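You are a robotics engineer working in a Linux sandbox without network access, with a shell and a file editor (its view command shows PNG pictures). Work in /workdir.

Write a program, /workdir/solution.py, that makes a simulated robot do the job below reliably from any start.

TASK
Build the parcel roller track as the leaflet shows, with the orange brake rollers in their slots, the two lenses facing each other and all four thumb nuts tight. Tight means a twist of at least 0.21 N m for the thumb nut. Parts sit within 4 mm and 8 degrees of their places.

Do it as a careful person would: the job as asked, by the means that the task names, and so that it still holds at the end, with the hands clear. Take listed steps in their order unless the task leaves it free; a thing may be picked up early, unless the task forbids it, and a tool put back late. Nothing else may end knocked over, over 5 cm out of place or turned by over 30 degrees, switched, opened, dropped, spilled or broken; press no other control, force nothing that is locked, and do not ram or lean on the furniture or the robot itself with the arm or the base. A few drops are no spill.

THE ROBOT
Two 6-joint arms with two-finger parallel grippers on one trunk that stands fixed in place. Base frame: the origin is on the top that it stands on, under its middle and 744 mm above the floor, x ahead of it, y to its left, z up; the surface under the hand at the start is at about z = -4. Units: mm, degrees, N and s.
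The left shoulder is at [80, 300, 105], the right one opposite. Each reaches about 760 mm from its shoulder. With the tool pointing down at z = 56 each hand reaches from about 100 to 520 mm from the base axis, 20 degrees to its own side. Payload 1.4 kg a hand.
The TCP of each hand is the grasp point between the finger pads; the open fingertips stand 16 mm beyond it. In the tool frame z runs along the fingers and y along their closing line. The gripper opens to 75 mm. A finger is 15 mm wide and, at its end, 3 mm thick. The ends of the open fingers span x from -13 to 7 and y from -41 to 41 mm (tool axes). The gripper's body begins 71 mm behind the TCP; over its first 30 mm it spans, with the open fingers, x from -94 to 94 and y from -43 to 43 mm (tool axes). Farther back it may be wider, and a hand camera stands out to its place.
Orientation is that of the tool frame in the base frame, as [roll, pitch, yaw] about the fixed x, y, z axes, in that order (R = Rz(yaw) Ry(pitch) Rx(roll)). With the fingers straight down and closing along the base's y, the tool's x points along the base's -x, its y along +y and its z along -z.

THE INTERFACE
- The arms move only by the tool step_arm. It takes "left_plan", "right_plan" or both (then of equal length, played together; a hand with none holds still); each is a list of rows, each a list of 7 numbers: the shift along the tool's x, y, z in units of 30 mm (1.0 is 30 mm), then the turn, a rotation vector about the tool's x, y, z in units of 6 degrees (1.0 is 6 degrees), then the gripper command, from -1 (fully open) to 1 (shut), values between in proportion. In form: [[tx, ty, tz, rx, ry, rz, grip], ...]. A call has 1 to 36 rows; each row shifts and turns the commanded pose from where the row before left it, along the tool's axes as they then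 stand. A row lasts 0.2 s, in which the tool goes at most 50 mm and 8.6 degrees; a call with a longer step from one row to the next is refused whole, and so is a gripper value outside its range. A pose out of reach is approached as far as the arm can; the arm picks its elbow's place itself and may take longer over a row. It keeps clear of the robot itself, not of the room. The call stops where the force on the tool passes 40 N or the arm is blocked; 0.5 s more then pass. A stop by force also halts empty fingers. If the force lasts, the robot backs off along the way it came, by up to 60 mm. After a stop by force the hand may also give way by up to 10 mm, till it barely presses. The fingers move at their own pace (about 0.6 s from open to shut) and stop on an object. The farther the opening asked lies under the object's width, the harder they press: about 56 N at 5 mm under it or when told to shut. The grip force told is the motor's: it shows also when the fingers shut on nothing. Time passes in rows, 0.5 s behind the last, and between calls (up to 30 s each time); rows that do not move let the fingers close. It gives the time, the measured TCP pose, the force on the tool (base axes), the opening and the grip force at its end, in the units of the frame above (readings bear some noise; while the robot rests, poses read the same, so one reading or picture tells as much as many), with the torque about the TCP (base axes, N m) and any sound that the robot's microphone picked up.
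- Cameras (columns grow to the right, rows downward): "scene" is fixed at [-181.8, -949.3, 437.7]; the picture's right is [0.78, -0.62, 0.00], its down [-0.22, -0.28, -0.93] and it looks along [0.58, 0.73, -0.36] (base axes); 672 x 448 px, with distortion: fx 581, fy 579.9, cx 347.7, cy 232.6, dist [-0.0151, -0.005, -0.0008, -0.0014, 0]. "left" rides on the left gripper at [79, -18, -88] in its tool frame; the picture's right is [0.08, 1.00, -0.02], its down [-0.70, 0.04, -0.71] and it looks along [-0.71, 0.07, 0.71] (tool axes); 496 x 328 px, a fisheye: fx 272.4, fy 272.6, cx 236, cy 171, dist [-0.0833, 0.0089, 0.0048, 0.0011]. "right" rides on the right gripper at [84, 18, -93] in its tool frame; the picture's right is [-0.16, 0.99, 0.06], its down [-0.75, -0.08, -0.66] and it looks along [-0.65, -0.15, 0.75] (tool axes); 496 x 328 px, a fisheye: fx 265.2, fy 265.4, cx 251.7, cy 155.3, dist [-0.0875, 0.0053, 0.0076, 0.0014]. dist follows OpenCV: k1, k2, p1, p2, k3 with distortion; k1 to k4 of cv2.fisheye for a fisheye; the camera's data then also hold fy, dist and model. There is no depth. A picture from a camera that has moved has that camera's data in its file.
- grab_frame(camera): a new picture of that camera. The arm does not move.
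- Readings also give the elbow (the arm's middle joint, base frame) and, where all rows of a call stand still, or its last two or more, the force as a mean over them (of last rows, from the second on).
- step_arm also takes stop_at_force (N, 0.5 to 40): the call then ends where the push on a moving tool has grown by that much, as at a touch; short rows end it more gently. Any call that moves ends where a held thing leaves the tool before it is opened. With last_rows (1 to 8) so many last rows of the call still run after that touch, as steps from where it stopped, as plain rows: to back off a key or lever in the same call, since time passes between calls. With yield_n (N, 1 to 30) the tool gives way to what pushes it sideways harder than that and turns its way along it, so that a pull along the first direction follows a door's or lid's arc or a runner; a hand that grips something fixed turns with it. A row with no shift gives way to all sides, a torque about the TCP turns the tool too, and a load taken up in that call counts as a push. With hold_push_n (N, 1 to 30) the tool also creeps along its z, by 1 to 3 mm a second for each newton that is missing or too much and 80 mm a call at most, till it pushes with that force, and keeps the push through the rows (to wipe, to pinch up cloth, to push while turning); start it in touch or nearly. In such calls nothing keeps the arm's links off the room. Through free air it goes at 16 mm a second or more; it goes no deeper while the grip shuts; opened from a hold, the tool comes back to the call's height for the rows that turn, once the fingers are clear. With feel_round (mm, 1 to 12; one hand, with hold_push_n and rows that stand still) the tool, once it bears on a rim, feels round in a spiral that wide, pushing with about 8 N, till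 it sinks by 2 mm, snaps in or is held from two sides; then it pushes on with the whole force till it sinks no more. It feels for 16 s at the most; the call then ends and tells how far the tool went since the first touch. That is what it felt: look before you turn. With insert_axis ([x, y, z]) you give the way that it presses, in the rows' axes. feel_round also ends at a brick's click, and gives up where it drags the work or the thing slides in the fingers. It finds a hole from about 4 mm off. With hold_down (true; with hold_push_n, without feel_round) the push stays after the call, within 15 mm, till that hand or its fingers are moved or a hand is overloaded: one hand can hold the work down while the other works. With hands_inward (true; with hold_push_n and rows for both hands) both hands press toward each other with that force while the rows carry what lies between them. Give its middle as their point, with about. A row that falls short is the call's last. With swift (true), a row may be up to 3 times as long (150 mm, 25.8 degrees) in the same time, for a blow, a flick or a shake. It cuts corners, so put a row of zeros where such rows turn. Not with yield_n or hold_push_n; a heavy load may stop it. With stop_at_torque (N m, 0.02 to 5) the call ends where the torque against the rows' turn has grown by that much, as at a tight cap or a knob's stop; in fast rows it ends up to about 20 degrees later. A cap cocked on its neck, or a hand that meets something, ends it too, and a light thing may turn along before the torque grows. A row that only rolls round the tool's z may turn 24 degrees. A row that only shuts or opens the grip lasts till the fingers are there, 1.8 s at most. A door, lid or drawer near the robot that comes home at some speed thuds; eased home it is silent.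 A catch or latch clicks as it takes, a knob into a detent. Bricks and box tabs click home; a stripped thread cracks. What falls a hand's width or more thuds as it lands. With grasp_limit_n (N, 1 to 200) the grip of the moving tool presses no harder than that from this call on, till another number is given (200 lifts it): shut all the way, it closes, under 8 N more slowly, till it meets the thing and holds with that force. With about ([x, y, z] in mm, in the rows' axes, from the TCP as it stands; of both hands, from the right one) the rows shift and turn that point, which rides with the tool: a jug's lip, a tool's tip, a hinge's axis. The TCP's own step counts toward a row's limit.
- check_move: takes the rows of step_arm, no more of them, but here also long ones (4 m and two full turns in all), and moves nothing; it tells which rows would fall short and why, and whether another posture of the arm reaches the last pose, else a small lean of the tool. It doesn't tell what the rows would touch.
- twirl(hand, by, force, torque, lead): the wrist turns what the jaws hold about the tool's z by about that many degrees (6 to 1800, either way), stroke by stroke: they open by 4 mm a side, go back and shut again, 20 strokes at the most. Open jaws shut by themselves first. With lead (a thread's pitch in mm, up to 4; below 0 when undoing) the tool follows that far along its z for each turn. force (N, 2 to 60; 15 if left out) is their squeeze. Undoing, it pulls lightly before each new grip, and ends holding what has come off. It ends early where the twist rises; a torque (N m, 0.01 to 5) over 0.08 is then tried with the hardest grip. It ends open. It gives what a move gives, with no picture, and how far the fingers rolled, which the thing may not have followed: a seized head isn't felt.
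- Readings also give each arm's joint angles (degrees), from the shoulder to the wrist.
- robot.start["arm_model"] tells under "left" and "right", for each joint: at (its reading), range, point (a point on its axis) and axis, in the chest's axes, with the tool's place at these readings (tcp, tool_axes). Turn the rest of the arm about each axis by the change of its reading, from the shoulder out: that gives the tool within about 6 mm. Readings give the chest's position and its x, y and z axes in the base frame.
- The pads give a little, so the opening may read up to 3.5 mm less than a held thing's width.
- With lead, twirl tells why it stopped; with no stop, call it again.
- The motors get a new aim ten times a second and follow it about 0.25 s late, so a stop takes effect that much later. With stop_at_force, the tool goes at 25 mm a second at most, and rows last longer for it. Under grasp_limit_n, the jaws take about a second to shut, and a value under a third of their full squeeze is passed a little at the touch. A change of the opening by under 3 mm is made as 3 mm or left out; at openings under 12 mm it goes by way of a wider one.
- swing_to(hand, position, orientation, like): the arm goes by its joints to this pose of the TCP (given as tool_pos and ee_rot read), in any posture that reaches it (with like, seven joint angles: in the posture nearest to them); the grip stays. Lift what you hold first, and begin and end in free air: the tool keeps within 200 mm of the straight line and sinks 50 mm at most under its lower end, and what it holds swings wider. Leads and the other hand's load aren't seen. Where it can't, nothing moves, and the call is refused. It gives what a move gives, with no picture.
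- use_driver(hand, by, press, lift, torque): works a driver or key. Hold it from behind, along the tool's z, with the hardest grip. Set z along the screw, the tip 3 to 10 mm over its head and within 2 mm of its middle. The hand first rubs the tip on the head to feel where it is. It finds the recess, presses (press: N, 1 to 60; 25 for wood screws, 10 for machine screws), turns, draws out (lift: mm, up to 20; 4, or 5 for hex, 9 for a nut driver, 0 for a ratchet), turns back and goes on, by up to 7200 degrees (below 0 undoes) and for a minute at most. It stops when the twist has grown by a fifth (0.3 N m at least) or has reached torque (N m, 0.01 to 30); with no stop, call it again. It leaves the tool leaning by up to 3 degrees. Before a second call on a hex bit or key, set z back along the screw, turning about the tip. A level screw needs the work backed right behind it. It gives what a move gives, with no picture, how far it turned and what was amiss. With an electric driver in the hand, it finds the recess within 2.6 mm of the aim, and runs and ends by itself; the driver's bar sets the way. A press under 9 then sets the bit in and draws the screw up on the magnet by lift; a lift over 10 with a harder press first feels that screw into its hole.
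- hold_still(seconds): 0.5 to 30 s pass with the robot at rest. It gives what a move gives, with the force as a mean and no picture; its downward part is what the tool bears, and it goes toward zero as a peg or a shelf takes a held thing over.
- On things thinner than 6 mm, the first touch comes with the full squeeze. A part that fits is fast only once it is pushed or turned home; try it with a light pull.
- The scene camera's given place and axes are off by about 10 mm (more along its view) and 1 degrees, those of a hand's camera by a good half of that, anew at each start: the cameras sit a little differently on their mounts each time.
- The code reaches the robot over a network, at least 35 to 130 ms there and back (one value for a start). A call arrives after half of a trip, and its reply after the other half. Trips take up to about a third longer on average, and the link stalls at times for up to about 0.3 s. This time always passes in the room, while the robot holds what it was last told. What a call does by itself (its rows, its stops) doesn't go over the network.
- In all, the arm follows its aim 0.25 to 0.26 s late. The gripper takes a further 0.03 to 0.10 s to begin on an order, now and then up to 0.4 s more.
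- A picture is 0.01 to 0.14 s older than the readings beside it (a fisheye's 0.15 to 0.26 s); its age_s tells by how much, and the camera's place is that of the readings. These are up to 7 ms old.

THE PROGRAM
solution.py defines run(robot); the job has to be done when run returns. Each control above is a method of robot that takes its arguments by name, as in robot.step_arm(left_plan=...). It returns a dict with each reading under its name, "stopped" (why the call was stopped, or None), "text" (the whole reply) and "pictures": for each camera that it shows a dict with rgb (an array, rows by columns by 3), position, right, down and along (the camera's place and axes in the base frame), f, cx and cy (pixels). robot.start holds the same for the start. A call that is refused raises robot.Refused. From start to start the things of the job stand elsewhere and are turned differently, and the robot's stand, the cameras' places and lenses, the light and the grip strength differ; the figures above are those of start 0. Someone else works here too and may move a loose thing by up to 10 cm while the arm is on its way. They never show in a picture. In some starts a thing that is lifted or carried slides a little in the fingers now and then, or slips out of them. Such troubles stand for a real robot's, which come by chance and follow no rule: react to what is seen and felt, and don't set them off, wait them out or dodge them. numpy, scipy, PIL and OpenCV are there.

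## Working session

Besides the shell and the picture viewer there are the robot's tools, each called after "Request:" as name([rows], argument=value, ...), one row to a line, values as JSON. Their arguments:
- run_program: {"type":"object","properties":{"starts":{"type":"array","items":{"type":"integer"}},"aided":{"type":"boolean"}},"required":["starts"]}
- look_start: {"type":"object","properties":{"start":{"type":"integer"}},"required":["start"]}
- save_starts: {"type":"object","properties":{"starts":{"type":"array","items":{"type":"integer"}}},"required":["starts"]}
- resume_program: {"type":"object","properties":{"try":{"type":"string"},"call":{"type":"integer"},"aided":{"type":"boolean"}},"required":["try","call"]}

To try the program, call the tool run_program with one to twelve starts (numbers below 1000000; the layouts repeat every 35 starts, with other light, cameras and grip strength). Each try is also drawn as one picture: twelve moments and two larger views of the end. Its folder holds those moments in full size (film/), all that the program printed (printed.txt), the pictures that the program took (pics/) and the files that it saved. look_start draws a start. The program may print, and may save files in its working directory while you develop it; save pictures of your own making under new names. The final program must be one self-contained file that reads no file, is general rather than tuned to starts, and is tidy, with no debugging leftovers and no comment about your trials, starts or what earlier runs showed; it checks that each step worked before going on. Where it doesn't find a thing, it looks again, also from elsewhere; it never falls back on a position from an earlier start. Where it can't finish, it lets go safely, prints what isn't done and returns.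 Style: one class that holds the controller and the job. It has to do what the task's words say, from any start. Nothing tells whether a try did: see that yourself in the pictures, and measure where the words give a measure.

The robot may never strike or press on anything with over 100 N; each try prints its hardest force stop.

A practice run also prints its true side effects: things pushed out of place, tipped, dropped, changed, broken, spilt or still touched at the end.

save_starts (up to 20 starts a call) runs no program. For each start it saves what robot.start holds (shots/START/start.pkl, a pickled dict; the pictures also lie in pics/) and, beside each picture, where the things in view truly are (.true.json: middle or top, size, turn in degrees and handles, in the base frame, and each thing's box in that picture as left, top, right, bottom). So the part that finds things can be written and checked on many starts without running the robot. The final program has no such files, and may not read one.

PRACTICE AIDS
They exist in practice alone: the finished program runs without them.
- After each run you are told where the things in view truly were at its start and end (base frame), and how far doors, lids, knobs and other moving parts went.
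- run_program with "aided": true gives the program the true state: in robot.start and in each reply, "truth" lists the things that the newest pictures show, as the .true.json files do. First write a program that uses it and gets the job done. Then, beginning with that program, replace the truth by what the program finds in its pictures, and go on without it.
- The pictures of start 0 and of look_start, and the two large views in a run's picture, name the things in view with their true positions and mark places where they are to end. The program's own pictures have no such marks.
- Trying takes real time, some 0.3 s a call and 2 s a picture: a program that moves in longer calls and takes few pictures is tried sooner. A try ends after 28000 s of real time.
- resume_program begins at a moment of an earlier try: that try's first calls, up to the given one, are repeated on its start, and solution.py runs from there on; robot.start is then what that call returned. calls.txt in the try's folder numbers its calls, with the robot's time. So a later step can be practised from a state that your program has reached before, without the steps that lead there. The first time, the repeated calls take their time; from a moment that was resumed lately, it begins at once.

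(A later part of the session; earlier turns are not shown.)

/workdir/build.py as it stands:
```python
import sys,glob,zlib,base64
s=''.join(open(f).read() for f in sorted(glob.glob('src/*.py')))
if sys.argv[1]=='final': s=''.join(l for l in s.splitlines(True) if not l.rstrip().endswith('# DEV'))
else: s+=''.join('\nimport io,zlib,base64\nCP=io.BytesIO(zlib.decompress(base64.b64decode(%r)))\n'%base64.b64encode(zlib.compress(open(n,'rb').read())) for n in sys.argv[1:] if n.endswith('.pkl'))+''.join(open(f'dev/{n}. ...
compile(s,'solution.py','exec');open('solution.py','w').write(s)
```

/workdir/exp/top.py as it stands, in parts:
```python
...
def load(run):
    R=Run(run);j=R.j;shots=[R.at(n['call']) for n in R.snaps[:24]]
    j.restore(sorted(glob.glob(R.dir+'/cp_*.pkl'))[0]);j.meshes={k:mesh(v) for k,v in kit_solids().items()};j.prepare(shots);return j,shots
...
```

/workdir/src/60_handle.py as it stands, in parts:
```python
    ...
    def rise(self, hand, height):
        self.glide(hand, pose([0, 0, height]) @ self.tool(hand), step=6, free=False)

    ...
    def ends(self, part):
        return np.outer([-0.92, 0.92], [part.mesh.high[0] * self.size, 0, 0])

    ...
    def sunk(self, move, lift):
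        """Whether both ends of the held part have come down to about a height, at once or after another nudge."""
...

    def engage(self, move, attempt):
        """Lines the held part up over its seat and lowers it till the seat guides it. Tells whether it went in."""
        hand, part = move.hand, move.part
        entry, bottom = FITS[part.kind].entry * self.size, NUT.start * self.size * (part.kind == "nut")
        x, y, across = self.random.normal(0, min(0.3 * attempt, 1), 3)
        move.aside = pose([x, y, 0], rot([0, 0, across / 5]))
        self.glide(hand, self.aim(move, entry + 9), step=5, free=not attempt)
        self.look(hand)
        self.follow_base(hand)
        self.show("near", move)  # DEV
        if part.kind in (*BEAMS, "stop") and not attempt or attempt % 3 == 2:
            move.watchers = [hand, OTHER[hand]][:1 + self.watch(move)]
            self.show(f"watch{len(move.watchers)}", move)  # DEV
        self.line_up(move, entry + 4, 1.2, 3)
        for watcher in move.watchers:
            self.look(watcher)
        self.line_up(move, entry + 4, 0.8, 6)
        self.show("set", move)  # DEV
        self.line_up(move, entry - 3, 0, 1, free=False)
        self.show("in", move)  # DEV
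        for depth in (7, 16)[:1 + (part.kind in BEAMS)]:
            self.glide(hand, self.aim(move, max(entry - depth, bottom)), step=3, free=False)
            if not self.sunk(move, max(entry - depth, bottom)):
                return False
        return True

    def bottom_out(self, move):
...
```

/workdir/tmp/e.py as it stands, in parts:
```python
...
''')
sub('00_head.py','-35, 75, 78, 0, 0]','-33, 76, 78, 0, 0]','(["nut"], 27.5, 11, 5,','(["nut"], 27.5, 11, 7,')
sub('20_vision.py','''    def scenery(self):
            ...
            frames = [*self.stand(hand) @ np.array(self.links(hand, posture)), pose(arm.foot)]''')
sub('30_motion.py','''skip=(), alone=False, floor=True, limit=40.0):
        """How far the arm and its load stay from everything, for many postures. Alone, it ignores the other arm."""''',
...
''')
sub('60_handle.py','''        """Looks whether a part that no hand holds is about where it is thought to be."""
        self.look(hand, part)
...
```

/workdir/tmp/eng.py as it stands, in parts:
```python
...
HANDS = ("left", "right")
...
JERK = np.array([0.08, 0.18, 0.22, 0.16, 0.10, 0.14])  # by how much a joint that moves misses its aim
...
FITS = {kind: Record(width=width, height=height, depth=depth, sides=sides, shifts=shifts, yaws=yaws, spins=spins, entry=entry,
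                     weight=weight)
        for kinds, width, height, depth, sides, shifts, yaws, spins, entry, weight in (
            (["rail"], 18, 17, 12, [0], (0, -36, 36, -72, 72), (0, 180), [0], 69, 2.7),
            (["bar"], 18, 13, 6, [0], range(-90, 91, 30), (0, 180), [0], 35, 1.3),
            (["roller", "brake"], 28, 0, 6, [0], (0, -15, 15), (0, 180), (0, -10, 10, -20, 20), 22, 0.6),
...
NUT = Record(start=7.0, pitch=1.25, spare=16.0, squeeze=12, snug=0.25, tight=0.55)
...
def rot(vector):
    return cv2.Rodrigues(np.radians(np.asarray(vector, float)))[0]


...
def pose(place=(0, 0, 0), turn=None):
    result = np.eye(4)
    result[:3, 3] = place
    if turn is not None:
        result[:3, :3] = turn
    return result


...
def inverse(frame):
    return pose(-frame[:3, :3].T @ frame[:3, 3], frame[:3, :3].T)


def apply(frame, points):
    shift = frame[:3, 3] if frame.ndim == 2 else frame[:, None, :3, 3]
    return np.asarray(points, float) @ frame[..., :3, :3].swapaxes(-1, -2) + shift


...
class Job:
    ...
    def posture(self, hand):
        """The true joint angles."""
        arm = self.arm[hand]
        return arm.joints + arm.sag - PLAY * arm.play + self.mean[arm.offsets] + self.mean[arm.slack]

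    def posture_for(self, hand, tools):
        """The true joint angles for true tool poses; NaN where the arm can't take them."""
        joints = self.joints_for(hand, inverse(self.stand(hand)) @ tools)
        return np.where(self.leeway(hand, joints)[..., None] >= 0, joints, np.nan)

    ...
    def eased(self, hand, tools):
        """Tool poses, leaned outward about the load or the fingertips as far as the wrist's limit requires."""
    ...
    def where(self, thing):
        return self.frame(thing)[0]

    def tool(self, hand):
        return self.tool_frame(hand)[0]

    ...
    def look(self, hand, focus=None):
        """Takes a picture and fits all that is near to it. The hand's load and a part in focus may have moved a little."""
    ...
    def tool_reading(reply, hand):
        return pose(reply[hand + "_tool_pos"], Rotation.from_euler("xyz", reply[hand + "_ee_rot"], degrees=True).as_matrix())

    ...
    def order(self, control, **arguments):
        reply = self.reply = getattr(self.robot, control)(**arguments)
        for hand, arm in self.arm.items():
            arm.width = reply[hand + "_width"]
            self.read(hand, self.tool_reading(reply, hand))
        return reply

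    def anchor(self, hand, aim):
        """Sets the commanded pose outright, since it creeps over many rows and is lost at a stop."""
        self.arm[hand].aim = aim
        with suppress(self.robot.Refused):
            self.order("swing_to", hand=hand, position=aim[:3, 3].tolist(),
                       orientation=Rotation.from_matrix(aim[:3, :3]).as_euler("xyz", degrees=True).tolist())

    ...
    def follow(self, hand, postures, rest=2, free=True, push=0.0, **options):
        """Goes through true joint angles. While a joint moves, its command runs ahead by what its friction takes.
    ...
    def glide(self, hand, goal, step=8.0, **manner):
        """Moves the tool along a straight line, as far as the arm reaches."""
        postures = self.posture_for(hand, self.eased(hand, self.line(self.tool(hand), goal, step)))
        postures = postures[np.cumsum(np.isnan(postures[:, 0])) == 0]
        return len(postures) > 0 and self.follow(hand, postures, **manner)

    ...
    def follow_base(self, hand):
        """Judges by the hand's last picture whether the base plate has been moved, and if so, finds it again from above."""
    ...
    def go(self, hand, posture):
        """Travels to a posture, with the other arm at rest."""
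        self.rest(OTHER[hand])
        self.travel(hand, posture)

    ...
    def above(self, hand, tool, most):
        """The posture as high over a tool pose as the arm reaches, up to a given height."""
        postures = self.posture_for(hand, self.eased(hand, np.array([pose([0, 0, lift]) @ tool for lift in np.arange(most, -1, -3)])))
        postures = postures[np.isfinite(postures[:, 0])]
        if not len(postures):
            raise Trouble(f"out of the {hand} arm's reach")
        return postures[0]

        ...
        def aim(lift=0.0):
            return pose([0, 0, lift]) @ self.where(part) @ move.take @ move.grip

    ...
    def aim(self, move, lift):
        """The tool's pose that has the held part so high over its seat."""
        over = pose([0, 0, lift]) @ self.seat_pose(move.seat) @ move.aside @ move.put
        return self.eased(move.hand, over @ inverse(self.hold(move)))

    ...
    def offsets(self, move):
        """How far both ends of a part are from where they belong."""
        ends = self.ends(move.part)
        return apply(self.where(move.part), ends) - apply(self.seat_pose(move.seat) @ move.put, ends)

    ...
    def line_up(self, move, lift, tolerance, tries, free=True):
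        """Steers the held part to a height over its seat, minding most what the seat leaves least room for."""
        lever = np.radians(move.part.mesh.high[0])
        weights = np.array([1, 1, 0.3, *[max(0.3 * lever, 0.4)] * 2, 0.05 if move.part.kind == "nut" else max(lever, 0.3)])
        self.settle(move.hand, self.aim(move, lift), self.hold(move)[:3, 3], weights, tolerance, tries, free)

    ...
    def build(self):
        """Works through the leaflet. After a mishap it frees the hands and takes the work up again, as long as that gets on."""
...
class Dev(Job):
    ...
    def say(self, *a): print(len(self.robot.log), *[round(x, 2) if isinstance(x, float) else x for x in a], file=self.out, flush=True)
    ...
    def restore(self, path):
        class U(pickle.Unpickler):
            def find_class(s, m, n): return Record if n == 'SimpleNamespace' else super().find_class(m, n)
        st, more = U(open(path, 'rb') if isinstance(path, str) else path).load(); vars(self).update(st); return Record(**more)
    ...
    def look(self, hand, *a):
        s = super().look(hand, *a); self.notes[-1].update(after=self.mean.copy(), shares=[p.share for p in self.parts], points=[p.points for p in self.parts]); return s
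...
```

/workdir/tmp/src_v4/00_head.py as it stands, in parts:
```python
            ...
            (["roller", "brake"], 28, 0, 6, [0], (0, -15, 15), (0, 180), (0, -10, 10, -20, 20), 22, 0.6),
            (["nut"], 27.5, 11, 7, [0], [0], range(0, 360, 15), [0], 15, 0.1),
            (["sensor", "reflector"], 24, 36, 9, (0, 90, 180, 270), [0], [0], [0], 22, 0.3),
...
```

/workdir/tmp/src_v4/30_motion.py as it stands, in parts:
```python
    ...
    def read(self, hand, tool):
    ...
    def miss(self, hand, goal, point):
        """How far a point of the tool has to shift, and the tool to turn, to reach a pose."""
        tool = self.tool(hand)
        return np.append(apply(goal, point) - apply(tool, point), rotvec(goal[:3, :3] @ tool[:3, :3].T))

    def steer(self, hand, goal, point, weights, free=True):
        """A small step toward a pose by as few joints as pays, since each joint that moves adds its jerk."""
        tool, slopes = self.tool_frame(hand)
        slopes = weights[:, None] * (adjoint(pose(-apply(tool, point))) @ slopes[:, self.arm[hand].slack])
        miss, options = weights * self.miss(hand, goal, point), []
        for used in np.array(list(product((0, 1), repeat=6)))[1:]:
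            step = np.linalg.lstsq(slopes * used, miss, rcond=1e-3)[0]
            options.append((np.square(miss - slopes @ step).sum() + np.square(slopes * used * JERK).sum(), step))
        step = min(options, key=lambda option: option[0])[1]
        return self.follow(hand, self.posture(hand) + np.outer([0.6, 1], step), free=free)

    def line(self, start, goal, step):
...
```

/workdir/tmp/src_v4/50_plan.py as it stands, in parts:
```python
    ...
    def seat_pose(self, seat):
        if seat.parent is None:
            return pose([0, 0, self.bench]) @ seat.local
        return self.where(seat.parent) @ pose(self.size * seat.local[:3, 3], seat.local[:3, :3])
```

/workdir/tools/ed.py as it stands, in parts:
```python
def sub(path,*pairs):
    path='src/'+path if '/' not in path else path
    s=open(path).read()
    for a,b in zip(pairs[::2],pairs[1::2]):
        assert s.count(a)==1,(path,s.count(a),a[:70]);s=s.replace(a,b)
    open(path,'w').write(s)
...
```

```bash
cd /workdir; cat > dev/feel.py <<'EOF'
def feel(self, move, width=5):
    hand, arm = move.hand, self.arm[move.hand]
    down = -self.tool(hand)[2, :3]
    reply = self.order("step_arm", **{hand + "_plan": [[0] * 6 + [arm.grip]] * 5}, hold_push_n=8, feel_round=width, insert_axis=down.tolist())
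    print('   TEXT', [l for l in reply['text'].splitlines() if not l.startswith(('left_', 'right_', 'chest', 'truth'))][:4])
    self.anchor(hand, self.tool_reading(reply, hand))


def rub(self, move, most=5.0, turns=4, push=3):
    hand = move.hand
    share = np.linspace(0, 1, 8 * turns + 1)[1:]
    xy = most * (0.25 + 0.75 * share)[:, None] * np.column_stack([np.cos(2 * np.pi * turns * share), np.sin(2 * np.pi * turns * share)])
    tools = np.array([pose([x, y, 0]) @ self.tool(hand) for x, y in [*xy, (0, 0)]])
    postures = self.posture_for(hand, self.eased(hand, tools))
    self.follow(hand, postures[np.isfinite(postures[:, 0])], rest=1, free=False, push=push)


def place(self, move):
    hand, part = move.hand, move.part
    entry, bottom = FITS['nut'].entry * self.size, NUT.start * self.size
    self.go(hand, self.above(hand, self.aim(move, entry), 30)); self.look(hand); self.follow_base(hand)
    for k, (x, y) in enumerate([(0, 0), (0, 0), (2.5, 0), (2.5, 0), (0, 2.5), (0, 2.5), (-2.5, 0), (-2.5, 0), (0, -2.5), (0, -2.5)]):
        move.aside = pose([x, y, 0])
        self.glide(hand, self.aim(move, entry + 9), step=5, free=False); self.look(hand)
        self.line_up(move, entry + 4, 0.8, 6)
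        self.line_up(move, entry - 3, 0, 1, free=False)
        self.glide(hand, self.aim(move, entry - 7), step=3, free=False); self.look(hand)
        o = self.offsets(move).mean(0); t = self.reply['t']
        print(len(self.robot.log), (x, y), 'lowered', o, self.mean[part.delta])
        if o[2] > bottom + 4:
            (feel if k % 2 else rub)(self, move); self.look(hand)
            print('   ', 'feel' if k % 2 else 'rub', self.offsets(move).mean(0), self.mean[part.delta], part.share, 'dt', round(self.reply['t'] - t, 1), 'base', self.mean[self.base.delta][[0, 1, 5]])
    raise SystemError


def main(j):
    j.restore(CP); Job.place = place
    try: j.build()
    except SystemError: pass
EOF
ls runs/031_start131/cp_* | head -40; python3 build.py feel runs/031_start131/cp_0522_nut.pkl
```

```text
runs/031_start131/cp_0119_rail.pkl
runs/031_start131/cp_0155_rail.pkl
runs/031_start131/cp_0193_roller.pkl
runs/031_start131/cp_0225_roller.pkl
runs/031_start131/cp_0252_roller.pkl
runs/031_start131/cp_0280_roller.pkl
runs/031_start131/cp_0311_roller.pkl
runs/031_start131/cp_0343_roller.pkl
runs/031_start131/cp_0376_brake.pkl
runs/031_start131/cp_0404_brake.pkl
runs/031_start131/cp_0436_bar.pkl
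runs/031_start131/cp_0477_bar.pkl
runs/031_start131/cp_0522_nut.pkl
runs/031_start131/cp_0686_nut.pkl
runs/031_start131/cp_0722_nut.pkl
runs/031_start131/cp_0818_nut.pkl
runs/031_start131/cp_0911_nut.pkl
runs/031_start131/cp_1022_nut.pkl
runs/031_start131/cp_1048_nut.pkl
runs/031_start131/cp_1140_nut.pkl
runs/031_start131/cp_1231_nut.pkl
runs/031_start131/cp_1328_reflector.pkl
runs/031_start131/cp_1381_reflector.pkl
runs/031_start131/cp_1416_reflector.pkl
runs/031_start131/cp_1449_reflector.pkl
runs/031_start131/cp_1495_end.pkl
```

Request:
resume_program(try="031_start131", call=522, aided=true)

```text
start 131: the program ran to its end; ended at 1135 s after 105 calls; force stops 0; side effects: rk nut1 is still touched; picture: runs/032_start131/film.png
truly, at the start (base frame, mm): track base middle [288.0, -11.0, 36.0], turned -80.0 degrees; slotted rail middle [375.0, 225.0, 14.0], turned -82.0 degrees; guide bar middle [448.0, 215.0, 7.0], turned -79.0 degrees; slotted rail middle [427.0, -174.0, 14.0], turned -91.0 degrees; guide bar middle [496.0, -168.0, 7.0], turned -85.0 degrees; roller middle [256.0, 426.0, 17.0], turned -99.0 degrees; roller middle [304.0, -433.0, 17.0], turned -85.0 degrees; roller middle [238.0, 320.0, 17.0], turned -99.0 degrees; roller middle [289.0, -271.0, 17.0], turned -85.0 degrees; brake roller middle [229.0, 267.0, 17.0], turned -99.0 degrees; roller middle [299.0, -378.0, 17.0], turned -85.0 degrees; brake roller middle [247.0, 373.0, 17.0], turned -99.0 degrees; roller middle [294.0, -327.0, 17.0], turned -85.0 degrees; end stop middle [253.0, -490.0, 38.0], turned 99.0 degrees; light sensor middle [385.0, 537.0, 21.0], turned 21.0 degrees; reflector middle [581.0, 403.0, 21.0], turned 75.0 degrees
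truly, at the end (base frame, mm): track base middle [288.0, -11.0, 36.0], turned -80.0 degrees; slotted rail middle [225.0, -22.0, 26.0], turned -80.0 degrees; guide bar middle [351.0, -1.0, 51.0], turned -80.0 degrees; slotted rail middle [351.0, -1.0, 26.0], turned 100.0 degrees; guide bar middle [225.0, -23.0, 51.0], turned 99.0 degrees; roller middle [267.0, 103.0, 33.0], turned -80.0 degrees; roller middle [285.0, 5.0, 33.0], turned -80.0 degrees; roller middle [278.0, 37.0, 33.0], turned -80.0 degrees; roller middle [276.0, 71.0, 33.0], turned -80.0 degrees; brake roller middle [302.0, -94.0, 33.0], turned 100.0 degrees; roller middle [297.0, -60.0, 33.0], turned -80.0 degrees; brake roller middle [292.0, -27.0, 33.0], turned -80.0 degrees; roller middle [306.0, -127.0, 33.0], turned -80.0 degrees; end stop middle [253.0, -490.0, 38.0], turned 99.0 degrees; light sensor middle [385.0, 537.0, 21.0], turned 21.0 degrees; reflector middle [581.0, 403.0, 21.0], turned 75.0 degrees
22 (0, 0) lowered [-0.12  0.28  6.56] [ 0.27 -0.14  0.06  0.06 -0.5  -0.03]
29 (0, 0) lowered [0.42 0.3  7.53] [ 0.35 -0.16  0.08  0.11 -0.75 -0.05]
35 (2.5, 0) lowered [ 1.59 -1.82 12.97] [ 0.3  -0.15 -0.    0.06 -0.31 -0.02]
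    rub [ 0.04 -0.45 10.67] [ 0.37 -0.14 -0.07  0.1  -0.35 -0.03] 0.7371685424892064 dt 8.0 base [ 33.03 -44.69   3.12]
43 (2.5, 0) lowered [ 0.89 -1.15  8.6 ] [ 0.39 -0.11 -0.06  0.19 -0.49 -0.07]
54 (0, 2.5) lowered [ 0.83 -0.35  8.43] [ 0.29 -0.1  -0.    0.17 -0.48 -0.12]
65 (0, 2.5) lowered [ 0.51  2.69 13.28] [ 0.43 -0.13 -0.1   0.17 -0.39 -0.19]
   TEXT ['t: 1043.2', "left joints allow a turn about the tool's z of: [100.0, -140.0]", 'the left tool went since the first touch: [0.3, -1.2, 0.1]']
    feel [ 1.38  1.83 13.27] [ 0.51 -0.12 -0.2   0.18 -0.23 -0.2 ] 0.7923031940464551 dt 17.9 base [ 32.96 -44.93   3.06]
74 (-2.5, 0) lowered [-0.7   2.67 13.31] [ 0.49 -0.1  -0.14  0.19 -0.46 -0.14]
    rub [-0.64  2.18 13.2 ] [ 0.59 -0.1  -0.26  0.28 -0.44 -0.13] 0.7858765030368582 dt 7.9 base [ 32.9  -44.88   3.07]
82 (-2.5, 0) lowered [ 0.43  2.98 13.31] [ 0.58 -0.08 -0.23  0.28 -0.5  -0.11]
   TEXT ['t: 1085.7', "left joints allow a turn about the tool's z of: [110.0, -140.0]", 'the left tool went since the first touch: [0.1, -1.0, 0.1]']
    feel [ 1.16  2.27 13.38] [ 0.57 -0.08 -0.2   0.25 -0.46 -0.12] 0.6896046069012209 dt 18.7 base [ 32.93 -44.89   3.07]
91 (0, -2.5) lowered [-2.29  0.02 13.45] [ 0.4  -0.09 -0.07  0.27 -0.52 -0.02]
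    rub [-2.59 -0.13 13.55] [ 0.34 -0.08 -0.03  0.35 -0.32  0.02] 0.7907172533206571 dt 8.0 base [ 32.91 -44.87   3.08]
102 (0, -2.5) lowered [-3.42 -1.19 12.94] [ 0.39 -0.06 -0.05  0.39 -0.47  0.  ]
   TEXT ['t: 1133.8', "left joints allow a turn about the tool's z of: [110.0, -140.0]", 'the left tool went since the first touch: [-0.3, -1.4, -0.2]']
    feel [-3.79 -1.64 12.9 ] [ 0.56 -0.06 -0.18  0.39 -0.37  0.05] 0.8158788130795415 dt 18.5 base [ 32.87 -44.85   3.07]
```

```bash
cd /workdir; cat src/50_plan.py; cat tools/ed.py
```

```text
    # ---- Choosing grips

    def grips(self, kind):
        """Ways to hold a part, as tool poses in its frame, and how awkward each is."""
        fit, grips, costs = FITS[kind], [], []
        for side, shift, tilt in product(fit.sides, fit.shifts, TILTS):
            turn = rot([0, 0, side]) @ rot([0, 180 + tilt, 0])
            grips.append(pose(self.size * np.array([shift, 0, fit.height]), turn) @ pose([0, 0, fit.depth - FINGER[0][0]]))
            costs.append((tilt / 22) ** 2 + abs(shift) / 9)
        return np.array(grips), np.array(costs)

    def variants(self, kind, taking=False):
        """Turns that leave a part the same, and their costs. When it is taken, the closing fingers may also square it a little."""
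        fit, turns, costs = FITS[kind], [], []
        axis = np.array([kind in (*BEAMS, "nut"), 0, 1.5 * (kind in BLOCKS)])
        skews = (0, -7, 7, -14, 14) if taking and axis.any() else [0]
        middle = pose([0, 0, fit.height * self.size])
        for yaw, spin, skew in product(fit.yaws, fit.spins, skews):
            turns.append(middle @ pose(turn=rot([0, 0, yaw]) @ rot(skew * axis + [spin, 0, 0])) @ inverse(middle))
            costs.append((spin / 10) ** 2 + (skew / 6) ** 2)
        return np.array(turns), np.array(costs)

    def room(self, hand, part, tools, opening):
        """The gap that an open hand has at tool poses and on the way up from them."""
        points, lifts = self.hand_points(hand, opening), np.array([pose([0, 0, lift]) for lift in (0, 20)])
        postures = self.posture_for(hand, self.eased(hand, lifts[:, None] @ tools)).reshape(-1, 6)
        gaps = self.clearance(hand, postures, points, [part], OTHER[hand], floor=False, limit=12).reshape(2, -1).min(0)
        heights = apply(tools, points)[..., 2] - self.bench - np.interp(points[:, 2], (-60, 16), (5, 0.5))
        return np.where(heights.min(1) > 0, gaps, -1)

    def effort(self, hand, part, tools, rise, spare):
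        """How near the arm comes to its limits and to other things at tool poses and above them; infinite where it can't.

        Poses like those at which a hand has snagged cost more.
        """
        leeway, raised = self.leeway(hand, self.posture_for(hand, tools)), self.eased(hand, pose([0, 0, rise]) @ tools)
        leans = np.degrees(np.linalg.norm(raised[..., 2] - tools[..., 2], axis=-1))
        costs, able = np.full(leeway.shape, np.inf), (leeway > 1.5) & (self.leeway(hand, self.posture_for(hand, raised)) > 1)
        if able.any():
            gaps = self.room(hand, part, tools[able], FITS[part.kind].width * self.size + spare)
            costs[able] = 9 * np.exp(-leeway[able] / 4) + (leans[able] / 2) ** 2 + np.where(gaps > 0, 7 * np.exp(-gaps / 4), np.inf)
        for snag in self.snags:
            costs += 8 * np.exp(-np.square((tools - snag) / [0.5, 0.5, 0.5, 30]).sum((-2, -1)))
        return costs

    def ways(self, part, frame, rise=25.0, spare=8.0, taking=False):
        """For each hand and grip, the least cost of holding a part at a pose, and the variant of the pose that has it."""
        turns, extra = self.variants(part.kind, taking)
        tools = frame @ turns[:, None] @ self.grips(part.kind)[0]
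        costs = np.array([self.effort(hand, part, tools, rise, spare) for hand in HANDS]) + extra[:, None]
        return Record(costs=costs.min(1), turns=turns[costs.argmin(1)])

    def ways_in(self, part, seat):
        return self.ways(part, self.seat_pose(seat), FITS[part.kind].entry * self.size + 10, 3)

    def transfer(self, part, seat, take, put):
        """The best hand and grip for both taking a part and putting it down."""
        grips, awkward = self.grips(part.kind)
        costs = take.costs + put.costs + awkward
        best = np.unravel_index(costs.argmin(), costs.shape)
        return Record(part=part, seat=seat, cost=costs[best], hand=HANDS[best[0]], grip=grips[best[1]], take=take.turns[best],
                      put=put.turns[best], aside=np.eye(4), watchers=[HANDS[best[0]]])

    def spots(self, part):
        """Bare places on the bench, among the kit's own, where a part can be set down."""
        others = [(thing, frame) for thing, frame in self.scenery() if thing is not part]
        points = self.size * lattice(part.mesh.low, part.mesh.high, 20)
        for _ in range(3000):
            place = self.random.dirichlet(np.full(len(self.extent), 0.2)) @ self.extent
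            yaw = yaw_of(self.where(self.base)) + self.random.normal(0, 8 if part.kind in BEAMS else 90)
            spot = Record(parent=None, local=pose([*place, -part.mesh.low[2] * self.size], rot([0, 0, yaw])))
            there = apply(self.seat_pose(spot), points)
            if place[0] > 110 and all(distance_to(thing.mesh, apply(inverse(frame), there) / self.scale_of(thing)).min() > 25
                                      for thing, frame in others):
                yield spot

    def relay(self, part, take, put, limit):
        """The move to the best place for setting a part down and taking it anew; None if all cost more than a limit."""
        best = None
        for number, spot in enumerate(islice(self.spots(part), 60)):
            there = self.ways(part, self.seat_pose(spot))
            move = self.transfer(part, spot, take, there)
            cost = move.cost + self.transfer(part, None, there, put).cost
            if cost < limit:
                limit, best = cost, move
                best.total = cost  # DEV
            if best and number > 20:
                break
        return best

    def next_move(self, seats):
        """Shares out the loose parts among seats of one kind. Returns the easiest move, which may end at a relay place."""
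        parts = self.loose(seats[0].kind)
        takes = [self.ways(part, self.where(part), taking=True) for part in parts]
        puts = [self.ways_in(parts[0], seat) for seat in seats]
        moves = [[self.transfer(part, seat, take, put) for seat, put in zip(seats, puts)] for part, take in zip(parts, takes)]
        costs = np.minimum([[move.cost for move in row] for row in moves], 30)
        row, column = min(zip(*linear_sum_assignment(costs ** 2)), key=lambda pair: costs[pair])
        move = moves[row][column]
        if move.cost > 16 and np.isfinite(takes[row].costs).any():
            move = self.relay(move.part, takes[row], puts[column], move.cost - 6) or move
        return move

    def loose(self, kind):
        return [part for part in self.parts if part.kind == kind and part.parent is None]

    def seats(self, brake_slots):
        """Where the parts go, in the base plate's frame at size 1 and in the leaflet's order."""
        k = KIT
        rollers = [("brake" if slot in brake_slots else "roller",
                    pose([(slot - 3.5) * k.pitch, 0, k.axis], rot([0, 0, 90]))) for slot in range(8)]
        steps = [[("rail", pose([0, y, k.plate])) for y in (k.stud_y, -k.stud_y)],
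                 [seat for seat in rollers if seat[0] == "roller"], [seat for seat in rollers if seat[0] == "brake"],
                 [("bar", pose([0, y, k.plate + 34])) for y in (k.stud_y, -k.stud_y)],
                 [("nut", pose([x, y, k.thread])) for x in (-k.stud_x, k.stud_x) for y in (k.stud_y, -k.stud_y)],
                 [("reflector", pose([k.post_x, k.post_y, k.post_top - FITS["reflector"].entry], rot([0, 0, -90]))),
                  ("sensor", pose([k.post_x, -k.post_y, k.post_top - FITS["sensor"].entry], rot([0, 0, 90]))),
                  ("stop", pose([k.pocket_x, 0, k.plate], rot([0, 0, 90])))]]
        return [[Record(kind=kind, parent=self.base, local=local, part=None, done=False) for kind, local in step] for step in steps]

    def seat_pose(self, seat):
        if seat.parent is None:
            return pose([0, 0, self.bench]) @ seat.local
        return self.where(seat.parent) @ pose(self.size * seat.local[:3, 3], seat.local[:3, :3])
def sub(path,*pairs):
    path='src/'+path if '/' not in path else path
    s=open(path).read()
    for a,b in zip(pairs[::2],pairs[1::2]):
        assert s.count(a)==1,(path,s.count(a),a[:70]);s=s.replace(a,b)
    open(path,'w').write(s)
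def span(path,a,b,new):
    """replace from a up to (not including) b; b None = end"""
    path='src/'+path if '/' not in path else path
    s=open(path).read();assert s.count(a)==1,(path,s.count(a),a);i=s.index(a);k=len(s) if b is None else s.index(b,i+1)
    open(path,'w').write(s[:i]+new+s[k:])
```

```bash
cd /workdir; cat > exp/t40.py <<'EOF'
import sys,re,glob,pickle,numpy as np
from scipy.spatial.transform import Rotation
np.set_printoptions(precision=1,suppress=True,linewidth=200)
kind=sys.argv[1];D=[];J=[]
for d in sorted(sum((glob.glob(f'runs/{a}*') for a in sys.argv[2:]),[])):
    try: log=pickle.load(open(d+'/rec.pkl','rb'))['log']
    except Exception as e: continue
    k=None
    for l in open(d+'/say.txt'):
        w=l.split()
        if len(w)>3 and w[1]=='==': k,h=w[2],w[3];n=0;first=True
        elif k==kind and ' sd ' in l:
            v=np.array(re.findall(r'\[([^\]]*)\]',l)[0].split(),float).reshape(2,3).mean(0)
            r=next(x[2] for x in log[:int(w[0])][::-1] if isinstance(x[2],dict) and h+'_ee_rot' in x[2]);R=Rotation.from_euler('xyz',r[h+'_ee_rot'],degrees=True).as_matrix()
            x=R[:2,0]/np.linalg.norm(R[:2,0]);rad=np.array(r[h+'_tool_pos'][:2])-(60,300 if h=='left' else -300);rr=np.linalg.norm(rad);rad/=rr
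            if w[1]=='set': s=v;n+=1
            if w[1]=='in': dv=(v-s)[:2];J.append([dv@rad,dv@(rad[::-1]*(-1,1)),s[2]-v[2],rr])
            if w[1]=='down' and first: first=False;D.append([v[:2]@x,v[:2]@(x[::-1]*(1,-1)),v[:2]@rad,v[:2]@(rad[::-1]*(-1,1)),n,np.degrees(np.arcsin(R[2,0]))])
D=np.array(D);J=np.array(J);print('down tool x,y / radial,tang: mean',D.mean(0),'sd',D.std(0),len(D));print(D[D[:,4]>2].T)
print('jump radial,tang,dz mean',J.mean(0),'sd',J.std(0),len(J))
for a,b in((0,260),(260,350),(350,450),(450,700)): m=(J[:,3]>a)&(J[:,3]<b);print(a,b,m.sum(),J[m].mean(0),J[m].std(0))
EOF
python3 exp/t40.py nut 031 025
```

```text
down tool x,y / radial,tang: mean [ -0.3   0.1   0.2   0.2   1.8 -10.3] sd [ 0.8  0.4  0.5  0.8  1.7 16.1] 70
[[ -0.6  -0.9  -0.   -0.8   0.2  -0.4  -1.8   0.7   0.4  -0.2  -0.6   0.9  -0.4   0.3]
 [  0.2  -0.    0.2   0.7  -0.2   0.   -0.1  -0.3   0.   -0.5  -0.7  -0.3  -0.1  -0.4]
 [  0.6   0.6  -0.1   0.9   0.1   0.4   0.6  -0.7  -0.1   0.5   0.9  -0.9   0.4  -0.5]
 [ -0.2   0.7   0.1   0.5  -0.3   0.1   1.7  -0.    0.4   0.   -0.3   0.2   0.1   0. ]
 [  9.    3.    3.    9.    3.    3.    6.    6.    4.    3.    5.    4.    4.    3. ]
 [ -1.6 -16.9  -0.5   5.3 -31.4 -39.7  -6.9 -20.5 -22.8  -3.5   2.1   0.3  -7.6   0.1]]
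jump radial,tang,dz mean [ -0.3   0.1   4.6 316.6] sd [  0.9   0.6   2.3 111.5] 159
0 260 53 [ -1.    0.2   5.4 185.5] [ 1.   0.6  0.9 40.2]
260 350 35 [ -0.3   0.3   5.2 299.9] [ 0.7  0.8  1.6 22.7]
350 450 56 [  0.1   0.1   4.2 403.2] [ 0.5  0.5  2.9 28.8]
450 700 15 [  0.5  -0.1   2.3 495.1] [ 0.9  0.4  2.1 25.5]
```

```bash
cd /workdir; cat > exp/t41.py <<'EOF'
import sys,re,glob,pickle,numpy as np
np.set_printoptions(precision=2,suppress=True,linewidth=200)
d='runs/'+sys.argv[1];a,b=map(int,sys.argv[2].split('-'))
R=pickle.load(open(d+'/rec.pkl','rb'));N={n['call']:n for n in R['notes'] if n['what']=='follow'}
for l in open(d+'/say.txt'):
    w=l.split()
    if len(w)>2 and w[1]=='in' and a<=int(w[0])<=b:
        n=N[int(w[0])];p=N[max(c for c in N if c<int(w[0]))];print(w[0],'want',n['way']*n['travel'],'got',n['q']-p['q'],'prevway',p['way'].astype(int))
print(n['q'])
EOF
python3 exp/t41.py 031_start131 522-672
```

```text
545 want [-0.74  1.94  0.    0.    0.    4.43] got [-0.52  1.8  -0.16  0.23 -0.05  4.19] prevway [ 0 -1  0  0  1  1]
559 want [ 0.   -1.52  3.18 -3.29  0.    0.  ] got [-0.02 -1.76  2.7  -2.37  0.11  0.08] prevway [ 0  0  0  0  0 -1]
574 want [-1.27  1.51  0.    0.    0.    6.9 ] got [-1.59  1.37 -0.01  0.29 -0.13  6.8 ] prevway [ 0 -1  0  0  0 -1]
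586 want [ 0.   -1.42  3.06 -3.15  0.    0.19] got [-0.01 -2.03  3.03 -2.33  0.11  0.29] prevway [0 1 0 0 0 0]
598 want [-0.34  1.31  0.    0.    0.    2.2 ] got [-0.3   1.08 -0.16  0.18 -0.    2.  ] prevway [-1  1  0  0  0  1]
619 want [ 0.   -1.68  3.24 -3.43  0.    0.  ] got [ 0.05 -1.9   2.82 -2.55  0.06  0.05] prevway [ 0  0  0  0  0 -1]
632 want [ 0.   -1.21  2.93 -3.13  0.   -0.52] got [-0.01 -1.44  2.56 -2.17  0.02 -0.91] prevway [-1  0  0  0  0  1]
645 want [-0.81  1.66  0.    0.    0.    4.38] got [-1.02  1.35 -0.01  0.16 -0.05  4.27] prevway [0 1 0 0 0 1]
666 want [ 0.   -1.76  3.37 -3.54  0.    0.  ] got [-0.   -2.36  3.37 -2.68  0.05 -0.01] prevway [0 0 0 0 0 1]
[-51.04  -3.02 114.35  67.24   0.49  19.16]
```

```bash
cd /workdir; cp -r src tmp/src_v5; python3 - <<'EOF'
exec(open('tools/ed.py').read())
sub('30_motion.py','''        return self.follow(hand, self.posture(hand) + np.outer([0.6, 1], step), free=free)
''','''        shares = np.linspace(0, 1, min(int(2.5 * np.abs(step[:5]).max()), 10) + 3)[1:] ** 0.75
        return self.follow(hand, self.posture(hand) + np.outer(shares, step), free=free)
''')
sub('50_plan.py','aside=np.eye(4), watchers=[HANDS[best[0]]])','aside=np.eye(4), misses=[], watchers=[HANDS[best[0]]])')
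sub('60_handle.py','''        x, y, across = self.random.normal(0, min(0.3 * attempt, 1), 3)
        move.aside = pose([x, y, 0], rot([0, 0, across / 5]))
''','''        move.aside = self.guess_seat(move) if move.misses else np.eye(4)
''','''            if not self.sunk(move, max(entry - depth, bottom)):
                return False
''','''            if not self.sunk(move, max(entry - depth, bottom)):
                move.misses.append(apply(inverse(self.seat_pose(move.seat)) @ self.where(part), self.ends(part)))
                return False
''','''    def engage(self, move, attempt):
''','''    def guess_seat(self, move):
        """Where beside its estimate the seat most likely is, given the places where the part has come down without going in."""
        draws = self.random.normal(size=(200, 3))
        asides = np.array([pose([x, y, 0], rot([0, 0, turn / 5])) for x, y, turn in draws])
        gaps = apply(asides @ move.put, self.ends(move.part))[:, None] - move.misses
        odds = (1 - 0.8 * np.exp(-0.7 * np.square(gaps[..., :2]).sum(3).max(2))).prod(1) * np.exp(-0.3 * np.square(draws).sum(1))
        return asides[odds.argmax()]

    def engage(self, move, attempt):
''')
EOF
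cat > dev/feel.py <<'EOF'
def place(self, move):
    hand, part = move.hand, move.part
    entry, bottom = FITS['nut'].entry * self.size, NUT.start * self.size
    self.go(hand, self.above(hand, self.aim(move, entry), 30)); self.look(hand); self.follow_base(hand)
    for k in range(14):
        e = entry - 1.5 * (k % 2)
        self.glide(hand, pose([*self.random.normal(0, 2, 2), 0]) @ self.aim(move, e + 9), step=5, free=False); self.look(hand)
        self.line_up(move, e + 4, 0.8, 9); a = self.offsets(move).mean(0)
        self.line_up(move, e - 3, 0, 1, free=False); b = self.offsets(move).mean(0); w = self.notes[-1]['way']
        self.glide(hand, self.aim(move, max(e - 7, bottom)), step=3, free=False)
        print(len(self.robot.log), k % 2, w.astype(int), a.round(1), b.round(1), self.offsets(move).mean(0).round(1))
        self.rise(hand, 12)
    raise SystemError


def main(j):
    j.restore(CP); Job.place = place
    try: j.build()
    except SystemError: pass
EOF
python3 build.py feel runs/031_start131/cp_0522_nut.pkl
```

```text
(no output)
```

Request:
resume_program(try="031_start131", call=522, aided=true)

```text
start 131: the program ran to its end; ended at 1148 s after 125 calls; force stops 0; side effects: rk nut1 is still touched; picture: runs/033_start131/film.png
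truly, at the start (base frame, mm): track base middle [288.0, -11.0, 36.0], turned -80.0 degrees; slotted rail middle [375.0, 225.0, 14.0], turned -82.0 degrees; guide bar middle [448.0, 215.0, 7.0], turned -79.0 degrees; slotted rail middle [427.0, -174.0, 14.0], turned -91.0 degrees; guide bar middle [496.0, -168.0, 7.0], turned -85.0 degrees; roller middle [256.0, 426.0, 17.0], turned -99.0 degrees; roller middle [304.0, -433.0, 17.0], turned -85.0 degrees; roller middle [238.0, 320.0, 17.0], turned -99.0 degrees; roller middle [289.0, -271.0, 17.0], turned -85.0 degrees; brake roller middle [229.0, 267.0, 17.0], turned -99.0 degrees; roller middle [299.0, -378.0, 17.0], turned -85.0 degrees; brake roller middle [247.0, 373.0, 17.0], turned -99.0 degrees; roller middle [294.0, -327.0, 17.0], turned -85.0 degrees; end stop middle [253.0, -490.0, 38.0], turned 99.0 degrees; light sensor middle [385.0, 537.0, 21.0], turned 21.0 degrees; reflector middle [581.0, 403.0, 21.0], turned 75.0 degrees
truly, at the end (base frame, mm): track base middle [287.0, -11.0, 36.0], turned -80.0 degrees; slotted rail middle [225.0, -23.0, 26.0], turned -80.0 degrees; guide bar middle [351.0, -1.0, 51.0], turned -80.0 degrees; slotted rail middle [351.0, -1.0, 26.0], turned 100.0 degrees; guide bar middle [225.0, -23.0, 51.0], turned 100.0 degrees; roller middle [266.0, 103.0, 33.0], turned -80.0 degrees; roller middle [285.0, 5.0, 33.0], turned -80.0 degrees; roller middle [277.0, 36.0, 33.0], turned -80.0 degrees; roller middle [275.0, 70.0, 33.0], turned -80.0 degrees; brake roller middle [302.0, -94.0, 33.0], turned 100.0 degrees; roller middle [296.0, -60.0, 33.0], turned -80.0 degrees; brake roller middle [291.0, -28.0, 33.0], turned -80.0 degrees; roller middle [306.0, -127.0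, 33.0], turned -80.0 degrees; end stop middle [253.0, -490.0, 38.0], turned 99.0 degrees; light sensor middle [385.0, 537.0, 21.0], turned 21.0 degrees; reflector middle [581.0, 403.0, 21.0], turned 75.0 degrees
22 0 [-1  1  0  0  0  1] [ 0.5 -0.  18.6] [-0.   0.1 12.5] [-0.9  0.3  6.8]
36 1 [0 1 0 0 1 1] [ 0.3 -0.4 16.9] [ 0.7 -0.  14. ] [-0.3  0.8  7.1]
43 0 [0 1 0 0 1 1] [ 0.1 -0.1 18.4] [ 0.3  0.6 13.1] [-0.3  0.5  8.2]
49 1 [-1  1  0  0  0  1] [ 0.3  0.4 16.2] [-0.7 -0.  10.8] [-1.2 -0.1  6.7]
55 0 [-1  1  0  0  0  1] [-0.4  0.1 17.9] [-0.5  0.7 11.2] [-0.3  0.2  6.6]
63 1 [ 1  1  0 -1  0 -1] [ 0.2  0.  16.7] [ 0.4 -0.5 13.7] [ 0.6 -0.8 13.7]
70 0 [ 0 -1  1 -1  0  1] [-0.2 -0.2 18.6] [-0.3 -0.2 12. ] [-1.3 -0.3  6.8]
76 1 [-1  1  0  0  0  1] [-0.1  0.1 16.1] [-0.7 -0.3 13.8] [-0.8  0.5  6.7]
82 0 [0 1 0 0 0 0] [ 0.3 -0.5 16.7] [ 0.2 -0.4 13.4] [0.3 0.9 6.9]
89 1 [ 1  1  0 -1  0 -1] [-0.2  0.2 16.1] [ 1.3 -1.6 13.6] [ 2.5 -1.2 13.7]
95 0 [-1  1  0  0  0  1] [ 0.1 -0.4 19.1] [-0.1  0.3 11.7] [-0.5  0.1  6.5]
104 1 [ 1  1  0 -1  0 -1] [ 0.1  0.  16.2] [ 1.9 -1.  13.8] [ 2.6 -0.9 13.8]
118 0 [-1 -1  1 -1  0  1] [ 0.4 -0.6 18.3] [ 0.2 -1.8 13.5] [-0.3 -2.5 13.3]
124 1 [ 1  1  0 -1  0 -1] [ 0.1  0.1 17.3] [ 0.8 -0.1 13.6] [ 0.4 -1.6 13.4]
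```

```bash
cd /workdir; cat > exp/t42.py <<'EOF'
import sys,re,glob,pickle,numpy as np,collections
np.set_printoptions(precision=2,suppress=True,linewidth=200)
S=collections.defaultdict(list)
for d in sorted(sum((glob.glob(f'runs/{a}*') for a in sys.argv[1:]),[])):
    try: R=pickle.load(open(d+'/rec.pkl','rb'))
    except Exception as e: continue
    N={n['call']:n for n in R['notes'] if n['what']=='follow'};k=None;cur=None
    for l in open(d+'/say.txt'):
        w=l.split()
        if len(w)>3 and w[1]=='==': k={'brake':'roller','sensor':'block','reflector':'block'}.get(w[2],w[2])
        elif ' sd ' in l:
            v=np.array(re.findall(r'\[([^\]]*)\]',l)[0].split(),float).reshape(2,3)
            if w[1]=='set': s=v
            if w[1]=='in' and int(w[0]) in N:
                u=N[int(w[0])]['way']!=0;cur=[np.linalg.norm(s[:,:2],axis=1).max(),np.linalg.norm(v[:,:2],axis=1).max(),(s-v)[:,2].mean(),0];S[k,'elbow'*int(u[2])+'wrist'*int(u[3])].append(cur)
            if w[1]=='down' and cur: cur[3]=1
for k in sorted(S): a=np.array(S[k]);print(k,len(a),'set,in,dz,ok',a.mean(0))
EOF
python3 exp/t42.py 031 025
```

```text
('bar', '') 22 set,in,dz,ok [0.53 0.82 4.41 0.73]
('bar', 'elbow') 2 set,in,dz,ok [2.45 0.66 4.1  0.  ]
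('bar', 'elbowwrist') 42 set,in,dz,ok [1.14 1.6  5.4  0.4 ]
('bar', 'wrist') 4 set,in,dz,ok [1.21 1.21 3.15 0.75]
('block', '') 14 set,in,dz,ok [0.53 0.58 6.24 1.  ]
('block', 'elbowwrist') 8 set,in,dz,ok [0.38 1.4  7.47 0.75]
('block', 'wrist') 10 set,in,dz,ok [0.49 0.88 6.69 1.  ]
('nut', '') 100 set,in,dz,ok [1.21 1.33 4.32 0.66]
('nut', 'elbowwrist') 34 set,in,dz,ok [1.59 2.13 5.32 0.18]
('nut', 'wrist') 25 set,in,dz,ok [0.77 2.64 4.97 0.64]
('rail', '') 49 set,in,dz,ok [1.22 1.45 4.71 0.33]
('rail', 'elbow') 1 set,in,dz,ok [2.69 2.5  6.25 0.  ]
('rail', 'elbowwrist') 100 set,in,dz,ok [1.45 1.72 6.07 0.21]
('rail', 'wrist') 10 set,in,dz,ok [1.76 1.84 4.11 0.1 ]
('roller', '') 50 set,in,dz,ok [0.59 0.73 6.19 0.98]
('roller', 'elbowwrist') 17 set,in,dz,ok [0.45 0.91 6.95 0.94]
('roller', 'wrist') 80 set,in,dz,ok [0.53 1.02 6.92 0.99]
('stop', '') 2 set,in,dz,ok [0.99 0.89 6.12 1.  ]
('stop', 'elbowwrist') 1 set,in,dz,ok [0.64 0.28 6.95 1.  ]
('stop', 'wrist') 12 set,in,dz,ok [0.33 1.1  6.8  1.  ]
```

```bash
cd /workdir; python3 - <<'EOF'
exec(open('tools/ed.py').read())
sub('30_motion.py','''        """A small step toward a pose by as few joints as pays, since each joint that moves adds its jerk."""
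''','''        """A small step toward a pose by as few joints as pays, since each joint that moves adds its jerk, more so in touch."""
''','''        miss, options = weights * self.miss(hand, goal, point), []
''','''        miss, jerks, options = weights * self.miss(hand, goal, point), slopes * JERK * (1 if free else 1.8), []
''','np.square(slopes * used * JERK).sum()','np.square(jerks * used).sum()')
EOF
python3 build.py feel runs/031_start131/cp_0522_nut.pkl
```

```text
(no output)
```

Request:
resume_program(try="031_start131", call=522, aided=true)

```text
start 131: the program ran to its end; ended at 1148 s after 123 calls; force stops 0; side effects: rk nut1 is still touched; picture: runs/034_start131/film.png
truly, at the start (base frame, mm): track base middle [288.0, -11.0, 36.0], turned -80.0 degrees; slotted rail middle [375.0, 225.0, 14.0], turned -82.0 degrees; guide bar middle [448.0, 215.0, 7.0], turned -79.0 degrees; slotted rail middle [427.0, -174.0, 14.0], turned -91.0 degrees; guide bar middle [496.0, -168.0, 7.0], turned -85.0 degrees; roller middle [256.0, 426.0, 17.0], turned -99.0 degrees; roller middle [304.0, -433.0, 17.0], turned -85.0 degrees; roller middle [238.0, 320.0, 17.0], turned -99.0 degrees; roller middle [289.0, -271.0, 17.0], turned -85.0 degrees; brake roller middle [229.0, 267.0, 17.0], turned -99.0 degrees; roller middle [299.0, -378.0, 17.0], turned -85.0 degrees; brake roller middle [247.0, 373.0, 17.0], turned -99.0 degrees; roller middle [294.0, -327.0, 17.0], turned -85.0 degrees; end stop middle [253.0, -490.0, 38.0], turned 99.0 degrees; light sensor middle [385.0, 537.0, 21.0], turned 21.0 degrees; reflector middle [581.0, 403.0, 21.0], turned 75.0 degrees
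truly, at the end (base frame, mm): track base middle [287.0, -12.0, 36.0], turned -80.0 degrees; slotted rail middle [224.0, -23.0, 26.0], turned -80.0 degrees; guide bar middle [351.0, -1.0, 51.0], turned -80.0 degrees; slotted rail middle [351.0, -1.0, 26.0], turned 100.0 degrees; guide bar middle [225.0, -23.0, 51.0], turned 100.0 degrees; roller middle [266.0, 103.0, 33.0], turned -80.0 degrees; roller middle [284.0, 5.0, 33.0], turned -80.0 degrees; roller middle [277.0, 36.0, 33.0], turned -80.0 degrees; roller middle [275.0, 70.0, 33.0], turned -80.0 degrees; brake roller middle [302.0, -94.0, 33.0], turned 100.0 degrees; roller middle [296.0, -61.0, 33.0], turned -80.0 degrees; brake roller middle [291.0, -28.0, 33.0], turned -80.0 degrees; roller middle [306.0, -128.0, 33.0], turned -80.0 degrees; end stop middle [253.0, -490.0, 38.0], turned 99.0 degrees; light sensor middle [385.0, 537.0, 21.0], turned 21.0 degrees; reflector middle [581.0, 403.0, 21.0], turned 75.0 degrees
22 0 [0 1 0 0 1 1] [ 0.1  0.1 19. ] [-0.9 -0.  13.9] [-1.3 -1.3 13.6]
28 1 [0 1 0 0 0 0] [ 0.3 -0.  15.5] [ 0.   0.  12.6] [-0.9  0.6  6.7]
34 0 [0 1 0 0 0 0] [ 0.3 -0.  18. ] [ 0.   0.4 13.8] [-0.2  1.3  6.7]
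42 1 [0 1 0 0 0 0] [ 0.5 -0.3 16.1] [-0.1  0.5 10.7] [-0.9  0.6  6.8]
53 0 [0 1 0 0 0 0] [ 0.  -0.2 18.5] [-0.3  0.5 13.9] [-1.   0.2  6.7]
61 1 [0 1 0 0 1 1] [ 0.  -0.  17.6] [-0.6  0.3 14.1] [-1.4  0.3  6.7]
70 0 [-1  1  0  0  0  1] [ 0.   0.1 18.5] [ 0.1  0.7 13.1] [-0.5  0.6  6.8]
77 1 [0 1 0 0 0 0] [ 0.2 -0.  16.3] [-0.5  0.8 11.1] [-0.6  0.6  8. ]
85 0 [0 1 0 0 1 1] [ 0.2  0.1 18.3] [-0.4 -0.  14.1] [ 0.2  0.2 14. ]
91 1 [-1  1  0  0  0  1] [-0.4  0.1 17.1] [-0.5  0.4 10.3] [-0.8  0.1  7.6]
100 0 [0 1 0 0 0 0] [ 0.3 -0.2 18.3] [-0.6  0.8 12.1] [-0.9  0.3  8.6]
106 1 [-1  1  0  0  0  1] [-0.1  0.2 17.1] [-0.7  0.3 10.5] [-1.1  0.2  6.6]
116 0 [-1  1  0  0  0  1] [-0.  -0.1 18.5] [-0.3  0.8 11.9] [-1.2  0.   8. ]
122 1 [-1  1  0  0  0  1] [-0.2  0.  16.9] [-0.6 -0.  14.1] [-0.9  0.6  7.2]
```

```bash
cd /workdir; python3 - <<'EOF'
exec(open('tools/ed.py').read())
sub('00_head.py','range(0, 360, 15), [0], 15, 0.1)','range(0, 360, 15), [0], 14, 0.1)')
EOF
python3 build.py full; rm -rf tmp/src_v5; cp -r src tmp/src_v5; df -h /workdir | tail -1
```

```text
/dev/vda        252G  5.7G   76G   8% /
```

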